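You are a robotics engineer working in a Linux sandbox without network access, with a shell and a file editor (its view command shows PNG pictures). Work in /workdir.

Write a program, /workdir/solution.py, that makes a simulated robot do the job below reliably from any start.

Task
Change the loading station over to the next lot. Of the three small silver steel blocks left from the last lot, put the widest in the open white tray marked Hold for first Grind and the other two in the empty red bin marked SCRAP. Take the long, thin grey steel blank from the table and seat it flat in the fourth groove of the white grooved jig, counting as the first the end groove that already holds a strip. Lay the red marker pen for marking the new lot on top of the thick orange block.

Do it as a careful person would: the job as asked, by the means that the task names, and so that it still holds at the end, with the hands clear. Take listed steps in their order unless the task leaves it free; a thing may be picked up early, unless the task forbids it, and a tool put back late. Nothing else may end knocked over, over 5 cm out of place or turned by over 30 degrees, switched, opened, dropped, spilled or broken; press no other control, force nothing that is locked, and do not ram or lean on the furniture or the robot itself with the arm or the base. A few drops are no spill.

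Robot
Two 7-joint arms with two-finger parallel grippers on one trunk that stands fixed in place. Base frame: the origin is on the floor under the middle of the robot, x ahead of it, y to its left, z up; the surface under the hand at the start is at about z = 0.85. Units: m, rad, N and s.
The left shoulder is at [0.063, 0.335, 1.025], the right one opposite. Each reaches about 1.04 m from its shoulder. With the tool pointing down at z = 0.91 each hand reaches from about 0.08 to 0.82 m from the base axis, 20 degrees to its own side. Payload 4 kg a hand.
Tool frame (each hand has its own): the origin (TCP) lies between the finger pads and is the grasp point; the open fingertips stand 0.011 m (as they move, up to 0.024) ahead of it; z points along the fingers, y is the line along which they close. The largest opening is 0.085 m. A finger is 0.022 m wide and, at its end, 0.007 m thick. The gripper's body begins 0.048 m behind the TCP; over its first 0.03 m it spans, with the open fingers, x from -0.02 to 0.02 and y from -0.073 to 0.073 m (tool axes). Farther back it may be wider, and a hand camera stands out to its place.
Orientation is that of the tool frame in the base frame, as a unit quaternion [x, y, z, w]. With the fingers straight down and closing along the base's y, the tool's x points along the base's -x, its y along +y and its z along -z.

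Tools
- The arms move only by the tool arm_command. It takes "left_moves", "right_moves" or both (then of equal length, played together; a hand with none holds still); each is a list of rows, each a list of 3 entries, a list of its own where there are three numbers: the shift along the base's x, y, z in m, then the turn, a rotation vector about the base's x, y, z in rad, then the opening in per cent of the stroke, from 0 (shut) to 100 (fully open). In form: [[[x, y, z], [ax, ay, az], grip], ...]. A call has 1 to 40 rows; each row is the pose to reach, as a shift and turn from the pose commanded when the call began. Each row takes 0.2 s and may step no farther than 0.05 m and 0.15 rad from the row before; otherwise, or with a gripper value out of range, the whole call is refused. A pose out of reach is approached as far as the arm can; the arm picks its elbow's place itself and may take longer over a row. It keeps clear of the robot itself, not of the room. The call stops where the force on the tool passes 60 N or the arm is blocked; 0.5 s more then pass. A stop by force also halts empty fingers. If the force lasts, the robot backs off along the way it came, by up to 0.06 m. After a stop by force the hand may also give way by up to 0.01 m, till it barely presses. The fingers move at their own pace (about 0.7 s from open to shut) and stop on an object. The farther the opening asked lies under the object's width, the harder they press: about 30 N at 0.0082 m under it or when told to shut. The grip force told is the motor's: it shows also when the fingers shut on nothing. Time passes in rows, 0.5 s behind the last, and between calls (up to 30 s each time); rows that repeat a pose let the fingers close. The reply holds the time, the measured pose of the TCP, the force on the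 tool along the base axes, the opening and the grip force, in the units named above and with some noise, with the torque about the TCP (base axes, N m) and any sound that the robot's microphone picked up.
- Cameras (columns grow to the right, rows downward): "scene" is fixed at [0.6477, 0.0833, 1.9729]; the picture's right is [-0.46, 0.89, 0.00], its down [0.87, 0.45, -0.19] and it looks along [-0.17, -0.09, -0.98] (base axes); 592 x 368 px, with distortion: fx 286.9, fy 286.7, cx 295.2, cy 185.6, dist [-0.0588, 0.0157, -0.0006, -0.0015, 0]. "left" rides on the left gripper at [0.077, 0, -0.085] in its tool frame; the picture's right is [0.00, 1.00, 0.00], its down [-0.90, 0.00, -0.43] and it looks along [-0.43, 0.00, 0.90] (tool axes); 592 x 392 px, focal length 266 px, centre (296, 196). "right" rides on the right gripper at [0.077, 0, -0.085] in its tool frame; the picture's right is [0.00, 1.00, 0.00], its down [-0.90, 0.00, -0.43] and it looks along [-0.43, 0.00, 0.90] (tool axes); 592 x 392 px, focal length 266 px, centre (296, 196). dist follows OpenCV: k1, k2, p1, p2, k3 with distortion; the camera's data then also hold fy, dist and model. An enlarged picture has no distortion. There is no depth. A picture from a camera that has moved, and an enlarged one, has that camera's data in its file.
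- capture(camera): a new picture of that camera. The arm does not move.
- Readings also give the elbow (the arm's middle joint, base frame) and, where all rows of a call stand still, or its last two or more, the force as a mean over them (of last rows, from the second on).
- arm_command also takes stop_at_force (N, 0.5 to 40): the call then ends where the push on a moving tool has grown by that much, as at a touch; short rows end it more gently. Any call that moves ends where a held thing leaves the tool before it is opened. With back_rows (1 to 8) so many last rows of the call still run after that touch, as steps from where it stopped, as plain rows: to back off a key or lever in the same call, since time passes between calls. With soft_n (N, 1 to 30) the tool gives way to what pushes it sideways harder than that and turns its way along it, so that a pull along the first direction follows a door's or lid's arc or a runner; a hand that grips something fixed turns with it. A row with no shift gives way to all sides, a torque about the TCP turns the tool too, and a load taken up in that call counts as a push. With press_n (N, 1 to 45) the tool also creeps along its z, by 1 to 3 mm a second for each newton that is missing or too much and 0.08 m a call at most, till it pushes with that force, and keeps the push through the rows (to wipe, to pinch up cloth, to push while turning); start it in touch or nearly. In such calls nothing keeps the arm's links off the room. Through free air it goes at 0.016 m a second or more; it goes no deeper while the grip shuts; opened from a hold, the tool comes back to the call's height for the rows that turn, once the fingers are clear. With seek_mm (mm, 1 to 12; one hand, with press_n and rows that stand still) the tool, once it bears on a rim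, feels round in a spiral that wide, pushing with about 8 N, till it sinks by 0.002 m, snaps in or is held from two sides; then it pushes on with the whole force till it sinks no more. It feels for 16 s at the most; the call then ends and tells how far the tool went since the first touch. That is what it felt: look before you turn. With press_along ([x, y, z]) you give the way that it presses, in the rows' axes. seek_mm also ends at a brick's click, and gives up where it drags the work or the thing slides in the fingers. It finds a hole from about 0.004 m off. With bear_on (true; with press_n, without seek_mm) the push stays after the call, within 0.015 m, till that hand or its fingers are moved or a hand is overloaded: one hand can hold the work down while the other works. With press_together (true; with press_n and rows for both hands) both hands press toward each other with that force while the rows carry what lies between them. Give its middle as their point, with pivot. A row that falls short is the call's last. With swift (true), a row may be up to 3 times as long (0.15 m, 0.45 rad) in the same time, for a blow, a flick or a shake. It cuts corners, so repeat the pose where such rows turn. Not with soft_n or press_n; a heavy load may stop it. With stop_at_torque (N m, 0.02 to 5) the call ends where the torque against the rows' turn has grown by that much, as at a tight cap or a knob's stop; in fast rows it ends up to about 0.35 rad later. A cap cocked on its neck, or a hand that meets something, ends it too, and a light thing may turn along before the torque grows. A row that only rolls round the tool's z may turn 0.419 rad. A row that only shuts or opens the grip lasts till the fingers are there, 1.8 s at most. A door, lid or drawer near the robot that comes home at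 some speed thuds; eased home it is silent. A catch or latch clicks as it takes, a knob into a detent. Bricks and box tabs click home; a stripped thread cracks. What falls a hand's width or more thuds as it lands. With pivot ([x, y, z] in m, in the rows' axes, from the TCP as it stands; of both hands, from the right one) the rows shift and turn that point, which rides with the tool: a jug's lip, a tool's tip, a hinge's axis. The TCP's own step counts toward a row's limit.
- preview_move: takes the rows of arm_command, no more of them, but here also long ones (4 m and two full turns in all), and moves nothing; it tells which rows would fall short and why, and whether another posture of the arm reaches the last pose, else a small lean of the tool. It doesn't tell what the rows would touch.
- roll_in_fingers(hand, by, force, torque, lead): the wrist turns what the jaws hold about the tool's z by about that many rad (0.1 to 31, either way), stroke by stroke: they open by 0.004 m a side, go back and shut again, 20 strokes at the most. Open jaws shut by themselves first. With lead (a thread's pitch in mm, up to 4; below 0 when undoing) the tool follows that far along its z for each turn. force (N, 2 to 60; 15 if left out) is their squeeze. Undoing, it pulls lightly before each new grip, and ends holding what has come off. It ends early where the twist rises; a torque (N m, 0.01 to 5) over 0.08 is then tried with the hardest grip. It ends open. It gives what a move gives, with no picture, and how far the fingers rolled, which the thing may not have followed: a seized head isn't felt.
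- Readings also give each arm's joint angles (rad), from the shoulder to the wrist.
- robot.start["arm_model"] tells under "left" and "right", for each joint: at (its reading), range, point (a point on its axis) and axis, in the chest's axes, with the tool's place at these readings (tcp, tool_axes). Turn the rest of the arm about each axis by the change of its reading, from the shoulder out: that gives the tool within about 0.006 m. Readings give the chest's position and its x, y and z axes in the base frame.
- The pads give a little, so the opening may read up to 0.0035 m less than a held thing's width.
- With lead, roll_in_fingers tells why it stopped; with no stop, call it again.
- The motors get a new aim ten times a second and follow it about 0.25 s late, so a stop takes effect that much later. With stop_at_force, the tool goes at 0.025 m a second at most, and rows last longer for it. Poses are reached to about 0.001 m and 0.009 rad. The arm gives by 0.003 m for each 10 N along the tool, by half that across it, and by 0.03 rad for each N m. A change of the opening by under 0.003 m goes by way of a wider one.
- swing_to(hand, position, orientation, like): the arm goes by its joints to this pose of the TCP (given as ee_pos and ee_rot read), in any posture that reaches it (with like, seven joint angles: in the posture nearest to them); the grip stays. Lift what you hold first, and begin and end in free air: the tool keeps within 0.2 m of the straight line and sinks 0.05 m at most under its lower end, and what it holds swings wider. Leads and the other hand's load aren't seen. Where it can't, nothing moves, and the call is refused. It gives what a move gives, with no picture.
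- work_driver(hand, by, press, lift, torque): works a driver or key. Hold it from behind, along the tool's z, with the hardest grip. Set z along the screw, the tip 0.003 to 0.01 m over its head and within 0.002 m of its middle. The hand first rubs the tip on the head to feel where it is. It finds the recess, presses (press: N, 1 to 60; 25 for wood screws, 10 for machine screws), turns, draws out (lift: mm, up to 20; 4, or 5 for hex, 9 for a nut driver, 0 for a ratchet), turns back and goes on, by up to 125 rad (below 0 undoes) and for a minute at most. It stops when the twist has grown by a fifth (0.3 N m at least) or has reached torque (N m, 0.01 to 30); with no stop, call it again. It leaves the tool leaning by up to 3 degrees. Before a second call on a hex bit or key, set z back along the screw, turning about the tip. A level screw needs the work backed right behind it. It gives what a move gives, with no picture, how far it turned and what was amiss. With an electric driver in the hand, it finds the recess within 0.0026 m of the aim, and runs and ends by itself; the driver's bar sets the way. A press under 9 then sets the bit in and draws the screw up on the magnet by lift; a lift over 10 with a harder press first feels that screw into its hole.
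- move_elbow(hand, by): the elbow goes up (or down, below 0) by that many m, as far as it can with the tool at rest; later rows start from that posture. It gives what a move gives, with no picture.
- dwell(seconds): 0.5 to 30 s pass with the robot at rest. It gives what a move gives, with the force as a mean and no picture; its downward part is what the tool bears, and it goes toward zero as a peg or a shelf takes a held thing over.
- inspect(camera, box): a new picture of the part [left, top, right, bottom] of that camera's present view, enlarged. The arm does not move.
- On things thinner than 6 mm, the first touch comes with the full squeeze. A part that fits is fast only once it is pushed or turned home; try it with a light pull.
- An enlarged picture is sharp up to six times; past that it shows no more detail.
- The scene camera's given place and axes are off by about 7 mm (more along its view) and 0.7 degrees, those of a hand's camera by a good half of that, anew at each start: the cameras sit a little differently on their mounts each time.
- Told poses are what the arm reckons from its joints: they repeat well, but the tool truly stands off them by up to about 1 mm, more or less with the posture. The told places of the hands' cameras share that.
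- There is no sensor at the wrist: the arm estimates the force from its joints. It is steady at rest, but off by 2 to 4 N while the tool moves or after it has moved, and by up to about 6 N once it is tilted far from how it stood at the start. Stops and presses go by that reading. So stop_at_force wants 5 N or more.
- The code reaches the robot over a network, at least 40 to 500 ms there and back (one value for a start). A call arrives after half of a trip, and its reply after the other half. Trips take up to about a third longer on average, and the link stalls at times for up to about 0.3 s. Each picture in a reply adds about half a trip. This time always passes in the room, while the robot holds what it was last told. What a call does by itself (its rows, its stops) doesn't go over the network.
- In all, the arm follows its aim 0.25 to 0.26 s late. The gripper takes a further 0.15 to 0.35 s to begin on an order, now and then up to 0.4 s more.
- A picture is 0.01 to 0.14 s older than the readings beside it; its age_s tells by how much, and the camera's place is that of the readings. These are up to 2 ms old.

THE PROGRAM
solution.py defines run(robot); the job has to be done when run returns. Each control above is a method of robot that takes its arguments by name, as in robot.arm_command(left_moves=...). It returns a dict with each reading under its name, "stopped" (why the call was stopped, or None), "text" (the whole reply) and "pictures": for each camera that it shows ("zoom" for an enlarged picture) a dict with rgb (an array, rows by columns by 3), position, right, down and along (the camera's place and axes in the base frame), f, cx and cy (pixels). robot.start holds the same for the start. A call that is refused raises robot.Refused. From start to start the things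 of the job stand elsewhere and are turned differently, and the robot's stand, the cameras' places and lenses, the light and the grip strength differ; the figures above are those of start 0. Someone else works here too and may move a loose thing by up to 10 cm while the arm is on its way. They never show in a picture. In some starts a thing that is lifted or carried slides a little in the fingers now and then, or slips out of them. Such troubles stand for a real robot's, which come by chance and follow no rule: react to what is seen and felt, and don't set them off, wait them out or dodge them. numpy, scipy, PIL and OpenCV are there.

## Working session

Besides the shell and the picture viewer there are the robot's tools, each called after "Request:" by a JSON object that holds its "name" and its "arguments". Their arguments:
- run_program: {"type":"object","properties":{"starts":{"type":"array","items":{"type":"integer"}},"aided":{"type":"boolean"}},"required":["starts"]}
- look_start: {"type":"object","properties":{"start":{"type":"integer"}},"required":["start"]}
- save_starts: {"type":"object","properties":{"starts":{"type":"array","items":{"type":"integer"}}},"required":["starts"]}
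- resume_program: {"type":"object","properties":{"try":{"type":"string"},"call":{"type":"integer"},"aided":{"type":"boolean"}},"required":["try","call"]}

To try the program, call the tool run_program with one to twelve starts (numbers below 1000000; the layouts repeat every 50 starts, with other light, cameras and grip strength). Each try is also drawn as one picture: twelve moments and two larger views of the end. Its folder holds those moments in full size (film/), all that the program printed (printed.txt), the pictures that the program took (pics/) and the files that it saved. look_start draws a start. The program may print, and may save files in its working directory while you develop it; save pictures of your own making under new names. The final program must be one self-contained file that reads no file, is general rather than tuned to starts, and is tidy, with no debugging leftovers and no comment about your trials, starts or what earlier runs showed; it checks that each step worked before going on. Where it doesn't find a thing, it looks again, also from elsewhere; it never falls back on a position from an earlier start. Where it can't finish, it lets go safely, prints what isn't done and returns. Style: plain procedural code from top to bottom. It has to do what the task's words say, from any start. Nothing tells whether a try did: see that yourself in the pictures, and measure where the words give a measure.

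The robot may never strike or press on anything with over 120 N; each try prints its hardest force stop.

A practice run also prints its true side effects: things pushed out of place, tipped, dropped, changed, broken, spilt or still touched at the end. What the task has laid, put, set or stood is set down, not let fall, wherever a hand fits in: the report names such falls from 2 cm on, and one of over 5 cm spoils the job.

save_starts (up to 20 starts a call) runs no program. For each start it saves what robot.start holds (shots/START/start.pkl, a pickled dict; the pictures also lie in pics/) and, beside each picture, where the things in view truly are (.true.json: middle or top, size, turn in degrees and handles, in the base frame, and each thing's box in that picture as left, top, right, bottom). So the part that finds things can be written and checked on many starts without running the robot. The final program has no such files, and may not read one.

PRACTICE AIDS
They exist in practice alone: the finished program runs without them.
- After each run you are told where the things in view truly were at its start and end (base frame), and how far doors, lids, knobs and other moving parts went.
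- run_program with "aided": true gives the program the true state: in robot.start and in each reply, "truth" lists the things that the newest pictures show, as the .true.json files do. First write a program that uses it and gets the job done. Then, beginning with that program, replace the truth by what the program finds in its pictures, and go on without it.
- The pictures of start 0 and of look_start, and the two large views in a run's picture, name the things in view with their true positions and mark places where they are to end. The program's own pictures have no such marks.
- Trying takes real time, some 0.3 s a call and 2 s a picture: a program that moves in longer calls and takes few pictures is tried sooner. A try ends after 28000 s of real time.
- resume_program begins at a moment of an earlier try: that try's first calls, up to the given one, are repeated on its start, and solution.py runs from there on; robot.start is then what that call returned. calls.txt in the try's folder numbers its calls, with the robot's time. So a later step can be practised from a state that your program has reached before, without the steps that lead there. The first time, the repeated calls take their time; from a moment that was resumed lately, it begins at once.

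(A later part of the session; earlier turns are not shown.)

Request:
{"name": "run_program", "arguments": {"starts": [2,4,5,6,7,8,9,10,11,13,14,17], "aided": true}}

```text
start 2: the program ran to its end; ended at 300 s after 143 calls; force stops 0; side effects: none; picture: runs/018_start2/film.png
truly, at the start (base frame, m): gauge block middle [0.359, -0.234, 0.854], turned -107.0 degrees; scrap bin middle [0.71, -0.261, 0.907], turned 0.0 degrees; gauge block middle [0.338, -0.331, 0.854], turned 77.0 degrees; gauge block middle [0.589, 0.216, 0.854], turned 150.0 degrees; parts tray middle [0.824, 0.232, 0.876], turned -90.0 degrees; steel blank middle [0.338, 0.003, 0.851], turned -78.0 degrees; fourth jig groove top [0.536, -0.186, 0.9], turned -90.0 degrees; marker pen middle [0.457, 0.156, 0.859], turned -47.0 degrees; stop block middle [0.574, 0.015, 0.875], turned -92.0 degrees; ground strip middle [0.536, -0.08, 0.902], turned 0.0 degrees; loading jig middle [0.536, -0.206, 0.878], turned -90.0 degrees
truly, at the end (base frame, m): scrap bin middle [0.71, -0.261, 0.907], turned 0.0 degrees; gauge block middle [0.71, -0.283, 0.858], turned -180.0 degrees; gauge block middle [0.822, 0.212, 0.858], turned 0.0 degrees; parts tray middle [0.824, 0.232, 0.876], turned -90.0 degrees; steel blank middle [0.536, -0.187, 0.902], turned 0.0 degrees; fourth jig groove top [0.536, -0.186, 0.9], turned -90.0 degrees; marker pen middle [0.575, 0.027, 0.909], turned 178.0 degrees; stop block middle [0.574, 0.015, 0.875], turned -92.0 degrees; plastic spacer middle [0.457, -0.511, 0.86], turned -91.0 degrees; plastic spacer middle [0.456, -0.534, 0.862], turned -95.0 degrees; plastic spacer middle [0.46, -0.519, 0.86], turned -91.0 degrees; plastic spacer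 middle [0.457, -0.534, 0.86], turned -91.0 degrees; plastic guide middle [0.47, -0.493, 0.86], turned -91.0 degrees; plastic spacer middle [0.468, -0.519, 0.862], turned -95.0 degrees; plastic spacer middle [0.465, -0.527, 0.86], turned -91.0 degrees; plastic spacer middle [0.466, -0.542, 0.86], turned -91.0 degrees
truly, parts that move: line two start button slides from 0 (shut) to 4 (open) mm: -0 at the start, -0 to -0 on the way, -0 at the end; line two direction switch turns from -45 (shut) to 45 (open) degrees: 0 at the start, 0 to 0 on the way, 0 at the end
Again: marker it is not between the fi

start 4: the program ran to its end; ended at 223 s after 133 calls; force stops 0; side effects: none; picture: runs/018_start4/film.png
truly, at the start (base frame, m): gauge block middle [0.347, -0.095, 0.854], turned 35.0 degrees; scrap bin middle [0.66, -0.211, 0.907], turned 0.0 degrees; gauge block middle [0.339, -0.254, 0.854], turned -80.0 degrees; gauge block middle [0.573, 0.224, 0.854], turned 94.0 degrees; parts tray middle [0.774, 0.282, 0.876], turned -90.0 degrees; steel blank middle [0.273, 0.054, 0.851], turned -94.0 degrees; fourth jig groove top [0.486, -0.136, 0.9], turned -90.0 degrees; marker pen middle [0.367, 0.249, 0.859], turned -80.0 degrees; stop block middle [0.549, 0.073, 0.875], turned -99.0 degrees; loading jig middle [0.486, -0.156, 0.878], turned -90.0 degrees; ground strip middle [0.486, -0.03, 0.902], turned 0.0 degrees
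truly, at the end (base frame, m): gauge block middle [0.666, -0.192, 0.858], turned 0.0 degrees; scrap bin middle [0.659, -0.211, 0.907], turned 0.0 degrees; gauge block middle [0.66, -0.151, 0.858], turned 0.0 degrees; gauge block middle [0.754, 0.262, 0.858], turned 0.0 degrees; parts tray middle [0.774, 0.282, 0.876], turned -90.0 degrees; steel blank middle [0.487, -0.137, 0.902], turned 180.0 degrees; fourth jig groove top [0.486, -0.136, 0.9], turned -90.0 degrees; marker pen middle [0.551, 0.085, 0.909], turned 171.0 degrees; stop block middle [0.549, 0.073, 0.875], turned -99.0 degrees; plastic spacer middle [0.406, -0.484, 0.862], turned -95.0 degrees; plastic spacer middle [0.407, -0.461, 0.86], turned -91.0 degrees; plastic spacer middle [0.407, -0.484, 0.86], turned -91.0 degrees; plastic spacer middle [0.41, -0.469, 0.86], turned -91.0 degrees; plastic spacer middle [0.418, -0.469, 0.862], turned -95.0 degrees; plastic spacer middle [0.415, -0.477, 0.86], turned -91.0 degrees; plastic guide middle [0.42, -0.443, 0.86], turned -91.0 degrees
truly, parts that move: line two start button slides from 0 (shut) to 4 (open) mm: -0 at the start, -0 to -0 on the way, -0 at the end; line two direction switch turns from -45 (shut) to 45 (open) degrees: 0 at the start, 0 to 0 on the way, 0 at the end

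start 5: the program crashed; ended at 139 s after 82 calls; force stops 0; side effects: gauge block is still touched; picture: runs/018_start5/film.png
truly, at the start (base frame, m): gauge block middle [0.281, -0.099, 0.854], turned -143.0 degrees; scrap bin middle [0.675, -0.194, 0.907], turned 175.0 degrees; gauge block middle [0.276, -0.268, 0.854], turned 17.0 degrees; gauge block middle [0.537, 0.214, 0.854], turned 145.0 degrees; parts tray middle [0.733, 0.266, 0.876], turned -113.0 degrees; steel blank middle [0.379, 0.271, 0.851], turned 60.0 degrees; fourth jig groove top [0.486, -0.136, 0.9], turned -90.0 degrees; marker pen middle [0.34, 0.16, 0.859], turned 0.0 degrees; stop block middle [0.509, 0.041, 0.875], turned -90.0 degrees; loading jig middle [0.486, -0.156, 0.878], turned -90.0 degrees; ground strip middle [0.486, -0.03, 0.902], turned 0.0 degrees; plastic guide middle [0.42, -0.443, 0.86], turned -91.0 degrees; plastic spacer middle [0.407, -0.461, 0.86], turned -91.0 degrees; plastic spacer middle [0.418, -0.469, 0.862], turned -95.0 degrees; plastic spacer middle [0.41, -0.469, 0.86], turned -91.0 degrees
truly, at the end (base frame, m): scrap bin middle [0.675, -0.194, 0.907], turned 175.0 degrees; gauge block middle [0.416, -0.03, 0.947], turned -66.0 degrees; gauge block middle [0.706, 0.256, 0.858], turned -23.0 degrees; parts tray middle [0.733, 0.266, 0.876], turned -113.0 degrees; steel blank middle [0.379, 0.271, 0.851], turned 60.0 degrees; fourth jig groove top [0.486, -0.136, 0.9], turned -90.0 degrees; marker pen middle [0.34, 0.16, 0.859], turned 0.0 degrees; stop block middle [0.509, 0.041, 0.875], turned -90.0 degrees; ground strip middle [0.486, -0.03, 0.902], turned 0.0 degrees; loading jig middle [0.486, -0.156, 0.878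], turned -90.0 degrees; microfibre cloth middle [0.441, 0.619, 0.853], its own corners [[0.267, 0.78, 0.853], [0.282, 0.456, 0.854], [0.605, 0.465, 0.853], [0.59, 0.788, 0.855]], 100% lying open; plastic guide middle [0.42, -0.443, 0.86], turned -91.0 degrees; line two start button middle [0.823, -0.182, 0.982], slid to -0.0 (shut 0.0, open 0.004); plastic spacer middle [0.407, -0.461, 0.86], turned -91.0 degrees
truly, parts that move: line two start button slides from 0 (shut) to 4 (open) mm: -0 at the start, -0 to -0 on the way, -0 at the end; line two direction switch turns from -45 (shut) to 45 (open) degrees: 0 at the start, 0 to 0 on the way, 0 at the end
Again: block 10 the right hand did not g
Again: block 10 the right hand did not g
Again: block 10 the right hand did not g
Again: block 10 the right hand did not g
Again: block 10 the right hand did not g
Again: block 10 the right hand did not g
Again: block 10 the right hand did not g
Again: block 10 the right hand did not g
Not done: put the third block in the bin (the right hand did not get through (out of reach)).
Traceback (most recent call last):
  File "solution.py", line 868, in run
    try: _run(Spy(robot))
         ~~~~^^^^^^^^^^^^
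  File "solution.py", line 823, in run
    put_aside(cell, holder(cell))
    ~~~~~~~~~^^^^^^^^^^^^^^^^^^^^
  File "solution.py", line 702, in put_aside
    set_down(cell, hand, stance, stance[2] + 0.03, 0.015)
    ~~~~~~~~^^^^^^^^^^^^^^^^^^^^^^^^^^^^^^^^^^^^^^^^^^^^^
  File "solution.py", line 676, in set_down
    travel(cell, hand, at_height(stance, clear))
    ~~~~~~^^^^^^^^^^^^^^^^^^^^^^^^^^^^^^^^^^^^^^
  File "solution.py", line 489, in travel
    move(cell, hand, leave, arrive, stance)
    ~~~~^^^^^^^^^^^^^^^^^^^^^^^^^^^^^^^^^^^
  File "solution.py", line 370, in move
    raise RuntimeError(f"the {hand} hand did not get through ({stopped or 'out of reach'})")
RuntimeError: the right hand did not get through (out of reach)

start 6: the program ran to its end; ended at 281 s after 153 calls; force stops 0; side effects: none; picture: runs/018_start6/film.png
truly, at the start (base frame, m): gauge block middle [0.33, -0.212, 0.854], turned 65.0 degrees; scrap bin middle [0.66, -0.261, 0.907], turned 0.0 degrees; gauge block middle [0.331, -0.285, 0.854], turned 23.0 degrees; gauge block middle [0.58, 0.137, 0.854], turned -150.0 degrees; parts tray middle [0.77, 0.249, 0.876], turned 103.0 degrees; steel blank middle [0.263, 0.001, 0.851], turned -83.0 degrees; fourth jig groove top [0.486, -0.186, 0.9], turned -90.0 degrees; marker pen middle [0.438, 0.163, 0.859], turned -153.0 degrees; stop block middle [0.531, 0.062, 0.875], turned -92.0 degrees; ground strip middle [0.486, -0.079, 0.902], turned 0.0 degrees; loading jig middle [0.486, -0.205, 0.878], turned -90.0 degrees; plastic guide middle [0.42, -0.493, 0.86], turned -91.0 degrees; line two start button middle [0.823, -0.232, 0.982], slid to -0.0 (shut 0.0, open 0.004); plastic spacer middle [0.408, -0.511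, 0.86], turned -91.0 degrees
truly, at the end (base frame, m): gauge block middle [0.661, -0.24, 0.858], turned -180.0 degrees; scrap bin middle [0.66, -0.261, 0.907], turned 0.0 degrees; gauge block middle [0.661, -0.201, 0.858], turned -180.0 degrees; gauge block middle [0.316, 0.014, 0.854], turned -180.0 degrees; parts tray middle [0.77, 0.249, 0.876], turned 103.0 degrees; steel blank middle [0.486, -0.185, 0.902], turned 0.0 degrees; fourth jig groove top [0.486, -0.186, 0.9], turned -90.0 degrees; marker pen middle [0.533, 0.074, 0.909], turned 178.0 degrees; stop block middle [0.531, 0.062, 0.875], turned -92.0 degrees; plastic spacer middle [0.408, -0.511, 0.86], turned -91.0 degrees; plastic spacer middle [0.41, -0.519, 0.86], turned -91.0 degrees; plastic guide middle [0.42, -0.493, 0.86], turned -91.0 degrees; plastic spacer middle [0.406, -0.534, 0.862], turned -94.0 degrees; plastic spacer middle [0.418, -0.519, 0.862], turned -94.0 degrees; plastic spacer middle [0.407, -0.534, 0.86], turned -91.0 degrees; plastic spacer middle [0.415, -0.527, 0.86], turned -91.0 degrees
truly, parts that move: line two start button slides from 0 (shut) to 4 (open) mm: -0 at the start, -0 to -0 on the way, -0 at the end; line two direction switch turns from -45 (shut) to 45 (open) degrees: 0 at the start, 0 to 0 on the way, 0 at the end
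Again: block 20 the left hand did not ge
Again: block 20 the left hand did not ge
Again: block 20 the left hand did not ge
Again: block 20 the left hand did not ge
Again: block 20 the left hand did not ge
Again: block 20 the left hand did not ge
Again: block 20 the left hand did not ge
Again: block 20 the left hand did not ge
Not done: put the widest block in the tray (the left hand did not get through (out of reach)).

start 7: the program ran to its end; ended at 228 s after 133 calls; force stops 0; side effects: none; picture: runs/018_start7/film.png
truly, at the start (base frame, m): gauge block middle [0.32, -0.175, 0.854], turned -173.0 degrees; scrap bin middle [0.66, -0.311, 0.907], turned 0.0 degrees; gauge block middle [0.3, -0.284, 0.854], turned 69.0 degrees; gauge block middle [0.529, 0.071, 0.854], turned 32.0 degrees; parts tray middle [0.774, 0.182, 0.876], turned -90.0 degrees; steel blank middle [0.351, 0.154, 0.851], turned -23.0 degrees; fourth jig groove top [0.486, -0.236, 0.9], turned -90.0 degrees; marker pen middle [0.34, 0.06, 0.859], turned 0.0 degrees; stop block middle [0.509, -0.059, 0.875], turned -90.0 degrees; ground strip middle [0.486, -0.13, 0.902], turned 0.0 degrees; loading jig middle [0.486, -0.256, 0.878], turned -90.0 degrees
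truly, at the end (base frame, m): scrap bin middle [0.66, -0.311, 0.907], turned 0.0 degrees; gauge block middle [0.661, -0.25, 0.858], turned 180.0 degrees; gauge block middle [0.773, 0.163, 0.858], turned 0.0 degrees; parts tray middle [0.774, 0.182, 0.876], turned -90.0 degrees; steel blank middle [0.485, -0.237, 0.902], turned 1.0 degrees; fourth jig groove top [0.486, -0.236, 0.9], turned -90.0 degrees; marker pen middle [0.509, -0.049, 0.909], turned 0.0 degrees; stop block middle [0.509, -0.059, 0.875], turned -90.0 degrees; plastic guide middle [0.42, -0.543, 0.86], turned -91.0 degrees; plastic spacer middle [0.407, -0.561, 0.86], turned -91.0 degrees; plastic spacer middle [0.41, -0.569, 0.86], turned -91.0 degrees; plastic spacer middle [0.418, -0.569, 0.862], turned -95.0 degrees; plastic spacer middle [0.406, -0.584, 0.862], turned -95.0 degrees; plastic spacer middle [0.407, -0.584, 0.86], turned -91.0 degrees; plastic spacer middle [0.415, -0.577, 0.86], turned -91.0 degrees; microfibre cloth middle [0.441, 0.519, 0.853], its own corners [[0.267, 0.68, 0.853], [0.282, 0.356, 0.854], [0.605, 0.365, 0.853], [0.59, 0.688, 0.855]], 100% lying open
truly, parts that move: line two start button slides from 0 (shut) to 4 (open) mm: -0 at the start, -0 to -0 on the way, -0 at the end; line two direction switch turns from -45 (shut) to 45 (open) degrees: 0 at the start, 0 to 0 on the way, 0 at the end

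start 8: the program ran to its end; ended at 233 s after 133 calls; force stops 0; side effects: none; picture: runs/018_start8/film.png
truly, at the start (base frame, m): gauge block middle [0.32, -0.106, 0.854], turned -8.0 degrees; scrap bin middle [0.66, -0.261, 0.907], turned 0.0 degrees; gauge block middle [0.262, -0.207, 0.854], turned 76.0 degrees; gauge block middle [0.529, 0.148, 0.854], turned 111.0 degrees; parts tray middle [0.774, 0.232, 0.876], turned -90.0 degrees; steel blank middle [0.357, 0.163, 0.851], turned -96.0 degrees; fourth jig groove top [0.486, -0.186, 0.9], turned -90.0 degrees; marker pen middle [0.423, 0.185, 0.859], turned 78.0 degrees; stop block middle [0.509, -0.009, 0.875], turned -90.0 degrees; loading jig middle [0.486, -0.205, 0.878], turned -90.0 degrees; ground strip middle [0.486, -0.079, 0.902], turned 0.0 degrees; plastic guide middle [0.42, -0.493, 0.86], turned -91.0 degrees; plastic spacer middle [0.408, -0.511, 0.86], turned -91.0 degrees; plastic spacer middle [0.418, -0.519, 0.862], turned -94.0 degrees; plastic spacer middle [0.41, -0.519, 0.86], turned -91.0 degrees; plastic spacer middle [0.415, -0.527, 0.86], turned -91.0 degrees
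truly, at the end (base frame, m): gauge block middle [0.659, -0.241, 0.858], turned 0.0 degrees; scrap bin middle [0.659, -0.261, 0.907], turned 0.0 degrees; gauge block middle [0.66, -0.201, 0.858], turned 180.0 degrees; gauge block middle [0.753, 0.233, 0.858], turned 0.0 degrees; parts tray middle [0.774, 0.232, 0.876], turned -90.0 degrees; steel blank middle [0.486, -0.186, 0.902], turned -180.0 degrees; fourth jig groove top [0.486, -0.186, 0.9], turned -90.0 degrees; marker pen middle [0.508, 0.001, 0.909], turned 0.0 degrees; stop block middle [0.509, -0.009, 0.875], turned -90.0 degrees; plastic spacer middle [0.408, -0.511, 0.86], turned -91.0 degrees; plastic spacer middle [0.41, -0.519, 0.86], turned -91.0 degrees; plastic guide middle [0.42, -0.493, 0.86], turned -91.0 degrees; plastic spacer middle [0.406, -0.534, 0.862], turned -94.0 degrees; plastic spacer middle [0.418, -0.519, 0.862], turned -94.0 degrees; plastic spacer middle [0.407, -0.534, 0.86], turned -91.0 degrees; plastic spacer middle [0.415, -0.527, 0.86], turned -91.0 degrees
truly, parts that move: line two start button slides from 0 (shut) to 4 (open) mm: -0 at the start, -0 to -0 on the way, -0 at the end; line two direction switch turns from -45 (shut) to 45 (open) degrees: 0 at the start, 0 to 0 on the way, 0 at the end

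start 9: the program ran to its end; ended at 457 s after 214 calls; force stops 0; side effects: none; picture: runs/018_start9/film.png
truly, at the start (base frame, m): gauge block middle [0.342, -0.202, 0.854], turned 9.0 degrees; scrap bin middle [0.683, -0.277, 0.907], turned 4.0 degrees; gauge block middle [0.303, -0.291, 0.854], turned 112.0 degrees; gauge block middle [0.572, 0.214, 0.854], turned -125.0 degrees; parts tray middle [0.774, 0.232, 0.876], turned -90.0 degrees; steel blank middle [0.32, 0.01, 0.851], turned 0.0 degrees; fourth jig groove top [0.486, -0.186, 0.9], turned -90.0 degrees; marker pen middle [0.341, 0.178, 0.859], turned -129.0 degrees; stop block middle [0.534, 0.081, 0.875], turned -55.0 degrees; ground strip middle [0.486, -0.08, 0.902], turned 0.0 degrees; loading jig middle [0.486, -0.206, 0.878], turned -90.0 degrees
truly, at the end (base frame, m): gauge block middle [0.682, -0.258, 0.858], turned 4.0 degrees; scrap bin middle [0.683, -0.277, 0.907], turned 4.0 degrees; gauge block middle [0.679, -0.218, 0.858], turned -176.0 degrees; gauge block middle [0.314, 0.012, 0.856], turned -85.0 degrees; parts tray middle [0.774, 0.232, 0.876], turned -90.0 degrees; steel blank middle [0.32, 0.01, 0.851], turned 0.0 degrees; fourth jig groove top [0.486, -0.186, 0.9], turned -90.0 degrees; marker pen middle [0.527, 0.091, 0.909], turned -145.0 degrees; stop block middle [0.534, 0.081, 0.875], turned -55.0 degrees; plastic spacer middle [0.407, -0.511, 0.86], turned -91.0 degrees; plastic spacer middle [0.41, -0.519, 0.86], turned -91.0 degrees; plastic guide middle [0.42, -0.493, 0.86], turned -91.0 degrees; plastic spacer middle [0.406, -0.534, 0.862], turned -95.0 degrees; plastic spacer middle [0.418, -0.519, 0.862], turned -95.0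 degrees; plastic spacer middle [0.407, -0.534, 0.86], turned -91.0 degrees; plastic spacer middle [0.415, -0.527, 0.86], turned -91.0 degrees
truly, parts that move: line two start button slides from 0 (shut) to 4 (open) mm: -0 at the start, -0 to -0 on the way, -0 at the end; line two direction switch turns from -45 (shut) to 45 (open) degrees: 0 at the start, 0 to 0 on the way, 0 at the end
Again: block 20 the left hand did not ge
Again: block 20 the left hand did not ge
Again: block 20 the left hand did not ge
Again: block 20 the left hand did not ge
Again: block 20 the left hand did not ge
Again: block 20 the left hand did not ge
Again: block 20 the left hand did not ge
Again: block 20 the left hand did not ge
Not done: put the widest block in the tray (the left hand did not get through (out of reach)).
Again: blank a finger came down on so
Again: blank a finger came down on so
Again: blank a finger came down on so
Again: blank a finger came down on so
Again: blank a finger came down on so
Again: blank a finger came down on so
Again: blank a finger came down on so
Again: blank a finger came down on so
Not done: seat the blank in the fourth groove (a finger came down on something).

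start 10: the program ran to its end; ended at 249 s after 135 calls; force stops 0; side effects: none; picture: runs/018_start10/film.png
truly, at the start (base frame, m): gauge block middle [0.23, -0.153, 0.854], turned 68.0 degrees; scrap bin middle [0.672, -0.232, 0.909], turned 0.0 degrees; gauge block middle [0.273, -0.293, 0.854], turned -87.0 degrees; gauge block middle [0.512, 0.242, 0.854], turned -120.0 degrees; parts tray middle [0.724, 0.282, 0.876], turned -90.0 degrees; steel blank middle [0.387, 0.117, 0.851], turned 176.0 degrees; fourth jig groove top [0.436, -0.136, 0.9], turned -90.0 degrees; marker pen middle [0.416, 0.171, 0.859], turned 8.0 degrees; stop block middle [0.459, 0.041, 0.875], turned -90.0 degrees; loading jig middle [0.436, -0.156, 0.878], turned -90.0 degrees; ground strip middle [0.436, -0.03, 0.902], turned 0.0 degrees; plastic guide middle [0.37, -0.443, 0.86], turned -91.0 degrees; plastic spacer middle [0.357, -0.461, 0.86], turned -91.0 degrees; line two start button middle [0.773, -0.182, 0.982], slid to -0.0 (shut 0.0, open 0.004); plastic spacer middle [0.368, -0.469, 0.862], turned -95.0 degrees; plastic spacer middle [0.36, -0.469, 0.86], turned -91.0 degrees
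truly, at the end (base frame, m): scrap bin middle [0.672, -0.232, 0.909], turned 0.0 degrees; gauge block middle [0.665, -0.251, 0.86], turned 0.0 degrees; gauge block middle [0.704, 0.262, 0.858], turned -180.0 degrees; parts tray middle [0.724, 0.282, 0.876], turned -90.0 degrees; steel blank middle [0.436, -0.136, 0.902], turned 179.0 degrees; fourth jig groove top [0.436, -0.136, 0.9], turned -90.0 degrees; marker pen middle [0.533, 0.054, 0.909], turned 1.0 degrees; stop block middle [0.533, 0.044, 0.875], turned -89.0 degrees; plastic spacer middle [0.356, -0.484, 0.862], turned -95.0 degrees; plastic spacer middle [0.357, -0.461, 0.86], turned -91.0 degrees; plastic spacer middle [0.36, -0.469, 0.86], turned -91.0 degrees; plastic spacer middle [0.357, -0.484, 0.86], turned -91.0 degrees; plastic spacer middle [0.368, -0.469, 0.862], turned -95.0 degrees; plastic spacer middle [0.365, -0.477, 0.86], turned -91.0 degrees; plastic guide middle [0.37, -0.443, 0.86], turned -91.0 degrees; plastic spacer middle [0.366, -0.492, 0.86], turned -91.0 degrees
truly, parts that move: line two start button slides from 0 (shut) to 4 (open) mm: -0 at the start, -0 to -0 on the way, -0 at the end; line two direction switch turns from -45 (shut) to 45 (open) degrees: 0 at the start, 0 to 0 on the way, 0 at the end

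start 11: the program ran to its end; ended at 227 s after 133 calls; force stops 0; side effects: none; picture: runs/018_start11/film.png
truly, at the start (base frame, m): gauge block middle [0.283, -0.182, 0.854], turned -158.0 degrees; scrap bin middle [0.66, -0.311, 0.907], turned 0.0 degrees; gauge block middle [0.307, -0.379, 0.854], turned 27.0 degrees; gauge block middle [0.56, 0.133, 0.854], turned -100.0 degrees; parts tray middle [0.733, 0.167, 0.876], turned 117.0 degrees; steel blank middle [0.311, -0.006, 0.851], turned -24.0 degrees; fourth jig groove top [0.486, -0.236, 0.9], turned -90.0 degrees; marker pen middle [0.394, 0.073, 0.859], turned 175.0 degrees; stop block middle [0.509, -0.059, 0.875], turned -90.0 degrees; ground strip middle [0.486, -0.129, 0.902], turned 0.0 degrees; loading jig middle [0.486, -0.255, 0.878], turned -90.0 degrees; plastic guide middle [0.42, -0.543, 0.86], turned -91.0 degrees; plastic spacer middle [0.408, -0.561, 0.86], turned -91.0 degrees
truly, at the end (base frame, m): gauge block middle [0.661, -0.291, 0.858], turned 180.0 degrees; scrap bin middle [0.66, -0.311, 0.907], turned 0.0 degrees; gauge block middle [0.66, -0.251, 0.858], turned -180.0 degrees; gauge block middle [0.697, 0.193, 0.858], turned -153.0 degrees; parts tray middle [0.733, 0.167, 0.876], turned 117.0 degrees; steel blank middle [0.486, -0.236, 0.902], turned 0.0 degrees; fourth jig groove top [0.486, -0.236, 0.9], turned -90.0 degrees; marker pen middle [0.51, -0.047, 0.909], turned -180.0 degrees; stop block middle [0.509, -0.059, 0.875], turned -90.0 degrees; plastic spacer middle [0.408, -0.561, 0.86], turned -91.0 degrees; plastic guide middle [0.42, -0.543, 0.86], turned -91.0 degrees; plastic spacer middle [0.41, -0.569, 0.86], turned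 -91.0 degrees; plastic spacer middle [0.418, -0.569, 0.862], turned -94.0 degrees; plastic spacer middle [0.406, -0.584, 0.862], turned -94.0 degrees; plastic spacer middle [0.407, -0.584, 0.86], turned -91.0 degrees; plastic spacer middle [0.415, -0.577, 0.86], turned -91.0 degrees
truly, parts that move: line two start button slides from 0 (shut) to 4 (open) mm: -0 at the start, -0 to -0 on the way, -0 at the end; line two direction switch turns from -45 (shut) to 45 (open) degrees: 0 at the start, 0 to 0 on the way, 0 at the end

start 13: the program ran to its end; ended at 214 s after 133 calls; force stops 0; side effects: none; picture: runs/018_start13/film.png
truly, at the start (base frame, m): gauge block middle [0.312, -0.257, 0.854], turned 142.0 degrees; scrap bin middle [0.66, -0.311, 0.907], turned 0.0 degrees; gauge block middle [0.266, -0.281, 0.854], turned -52.0 degrees; gauge block middle [0.547, 0.135, 0.854], turned 157.0 degrees; parts tray middle [0.741, 0.187, 0.876], turned 8.0 degrees; steel blank middle [0.296, 0.185, 0.851], turned -105.0 degrees; fourth jig groove top [0.486, -0.236, 0.9], turned -90.0 degrees; marker pen middle [0.437, 0.09, 0.859], turned 2.0 degrees; stop block middle [0.509, -0.059, 0.875], turned -90.0 degrees; ground strip middle [0.486, -0.129, 0.902], turned 0.0 degrees; loading jig middle [0.486, -0.255, 0.878], turned -90.0 degrees
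truly, at the end (base frame, m): scrap bin middle [0.66, -0.311, 0.907], turned 0.0 degrees; gauge block middle [0.659, -0.252, 0.858], turned 0.0 degrees; gauge block middle [0.702, 0.181, 0.858], turned 8.0 degrees; parts tray middle [0.741, 0.187, 0.876], turned 8.0 degrees; steel blank middle [0.486, -0.237, 0.902], turned 180.0 degrees; fourth jig groove top [0.486, -0.236, 0.9], turned -90.0 degrees; marker pen middle [0.509, -0.05, 0.909], turned 0.0 degrees; stop block middle [0.509, -0.059, 0.875], turned -90.0 degrees; plastic spacer middle [0.408, -0.561, 0.86], turned -91.0 degrees; plastic guide middle [0.42, -0.543, 0.86], turned -91.0 degrees; plastic spacer middle [0.41, -0.569, 0.86], turned -91.0 degrees; plastic spacer middle [0.418, -0.569, 0.862], turned -94.0 degrees; plastic spacer middle [0.406, -0.584, 0.862], turned -94.0 degrees; plastic spacer middle [0.407, -0.584, 0.86], turned -91.0 degrees; plastic spacer middle [0.415, -0.577, 0.86], turned -91.0 degrees; microfibre cloth middle [0.441, 0.519, 0.853], its own corners [[0.267, 0.68, 0.853], [0.282, 0.356, 0.854], [0.605, 0.365, 0.853], [0.59, 0.688, 0.855]], 100% lying open
truly, parts that move: line two start button slides from 0 (shut) to 4 (open) mm: -0 at the start, -0 to -0 on the way, -0 at the end; line two direction switch turns from -45 (shut) to 45 (open) degrees: 0 at the start, 0 to 0 on the way, 0 at the end

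start 14: the program ran to its end; ended at 219 s after 133 calls; force stops 0; side effects: none; picture: runs/018_start14/film.png
truly, at the start (base frame, m): gauge block middle [0.353, -0.23, 0.854], turned 76.0 degrees; scrap bin middle [0.685, -0.251, 0.907], turned 168.0 degrees; gauge block middle [0.353, -0.314, 0.854], turned 0.0 degrees; gauge block middle [0.57, 0.131, 0.854], turned 122.0 degrees; parts tray middle [0.714, 0.231, 0.876], turned -94.0 degrees; steel blank middle [0.289, -0.034, 0.851], turned -110.0 degrees; fourth jig groove top [0.486, -0.186, 0.9], turned -90.0 degrees; marker pen middle [0.426, 0.156, 0.859], turned 96.0 degrees; stop block middle [0.509, -0.009, 0.875], turned -90.0 degrees; loading jig middle [0.486, -0.205, 0.878], turned -90.0 degrees; ground strip middle [0.486, -0.079, 0.902], turned 0.0 degrees; plastic guide middle [0.42, -0.493, 0.86], turned -91.0 degrees; plastic spacer middle [0.408, -0.511, 0.86], turned -91.0 degrees; plastic spacer middle [0.418, -0.519, 0.862], turned -94.0 degrees; plastic spacer middle [0.41, -0.519, 0.86], turned -91.0 degrees; plastic spacer middle [0.415, -0.527, 0.86], turned -91.0 degrees
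truly, at the end (base frame, m): gauge block middle [0.679, -0.27, 0.858], turned 78.0 degrees; scrap bin middle [0.685, -0.251, 0.907], turned 169.0 degrees; gauge block middle [0.695, -0.233, 0.858], turned -12.0 degrees; gauge block middle [0.707, 0.231, 0.858], turned -4.0 degrees; parts tray middle [0.714, 0.231, 0.876], turned -94.0 degrees; steel blank middle [0.486, -0.186, 0.902], turned -180.0 degrees; fourth jig groove top [0.486, -0.186, 0.9], turned -90.0 degrees; marker pen middle [0.507, 0.0, 0.909], turned 0.0 degrees; stop block middle [0.509, -0.009, 0.875], turned -90.0 degrees; plastic spacer middle [0.408, -0.511, 0.86], turned -91.0 degrees; plastic spacer middle [0.41, -0.519, 0.86], turned -91.0 degrees; plastic guide middle [0.42, -0.493, 0.86], turned -91.0 degrees; plastic spacer middle [0.406, -0.534, 0.862], turned -94.0 degrees; plastic spacer middle [0.418, -0.519, 0.862], turned -94.0 degrees; plastic spacer middle [0.407, -0.534, 0.86], turned -91.0 degrees; plastic spacer middle [0.415, -0.527, 0.86], turned -91.0 degrees
truly, parts that move: line two start button slides from 0 (shut) to 4 (open) mm: -0 at the start, -0 to -0 on the way, -0 at the end; line two direction switch turns from -45 (shut) to 45 (open) degrees: 0 at the start, 0 to 0 on the way, 0 at the end

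start 17: the program ran to its end; ended at 245 s after 135 calls; force stops 0; side effects: none; picture: runs/018_start17/film.png
truly, at the start (base frame, m): gauge block middle [0.315, -0.187, 0.854], turned 154.0 degrees; scrap bin middle [0.684, -0.308, 0.907], turned -174.0 degrees; gauge block middle [0.27, -0.282, 0.854], turned 29.0 degrees; gauge block middle [0.595, 0.14, 0.854], turned 84.0 degrees; parts tray middle [0.749, 0.196, 0.876], turned -1.0 degrees; steel blank middle [0.378, 0.158, 0.851], turned -24.0 degrees; fourth jig groove top [0.486, -0.236, 0.9], turned -90.0 degrees; marker pen middle [0.49, 0.083, 0.859], turned 4.0 degrees; stop block middle [0.529, -0.04, 0.875], turned 88.0 degrees; ground strip middle [0.486, -0.129, 0.902], turned 0.0 degrees; loading jig middle [0.486, -0.255, 0.878], turned -90.0 degrees
truly, at the end (base frame, m): scrap bin middle [0.684, -0.308, 0.907], turned -174.0 degrees; gauge block middle [0.689, -0.348, 0.858], turned -174.0 degrees; gauge block middle [0.776, 0.195, 0.858], turned 89.0 degrees; parts tray middle [0.749, 0.196, 0.876], turned -1.0 degrees; steel blank middle [0.486, -0.237, 0.902], turned 0.0 degrees; fourth jig groove top [0.486, -0.236, 0.9], turned -90.0 degrees; marker pen middle [0.529, -0.052, 0.909], turned -2.0 degrees; stop block middle [0.529, -0.04, 0.875], turned 88.0 degrees; plastic spacer middle [0.408, -0.561, 0.86], turned -91.0 degrees; plastic guide middle [0.42, -0.543, 0.86], turned -91.0 degrees; plastic spacer middle [0.41, -0.569, 0.86], turned -91.0 degrees; plastic spacer middle [0.418, -0.569, 0.862], turned -94.0 degrees; plastic spacer middle [0.406, -0.584, 0.862], turned -94.0 degrees; plastic spacer middle [0.407, -0.584, 0.86], turned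 -91.0 degrees; plastic spacer middle [0.415, -0.577, 0.86], turned -91.0 degrees; microfibre cloth middle [0.441, 0.519, 0.853], its own corners [[0.267, 0.68, 0.853], [0.282, 0.356, 0.854], [0.605, 0.365, 0.853], [0.59, 0.688, 0.855]], 100% lying open
truly, parts that move: line two start button slides from 0 (shut) to 4 (open) mm: -0 at the start, -0 to -0 on the way, -0 at the end; line two direction switch turns from -45 (shut) to 45 (open) degrees: 0 at the start, 0 to 0 on the way, 0 at the end
```

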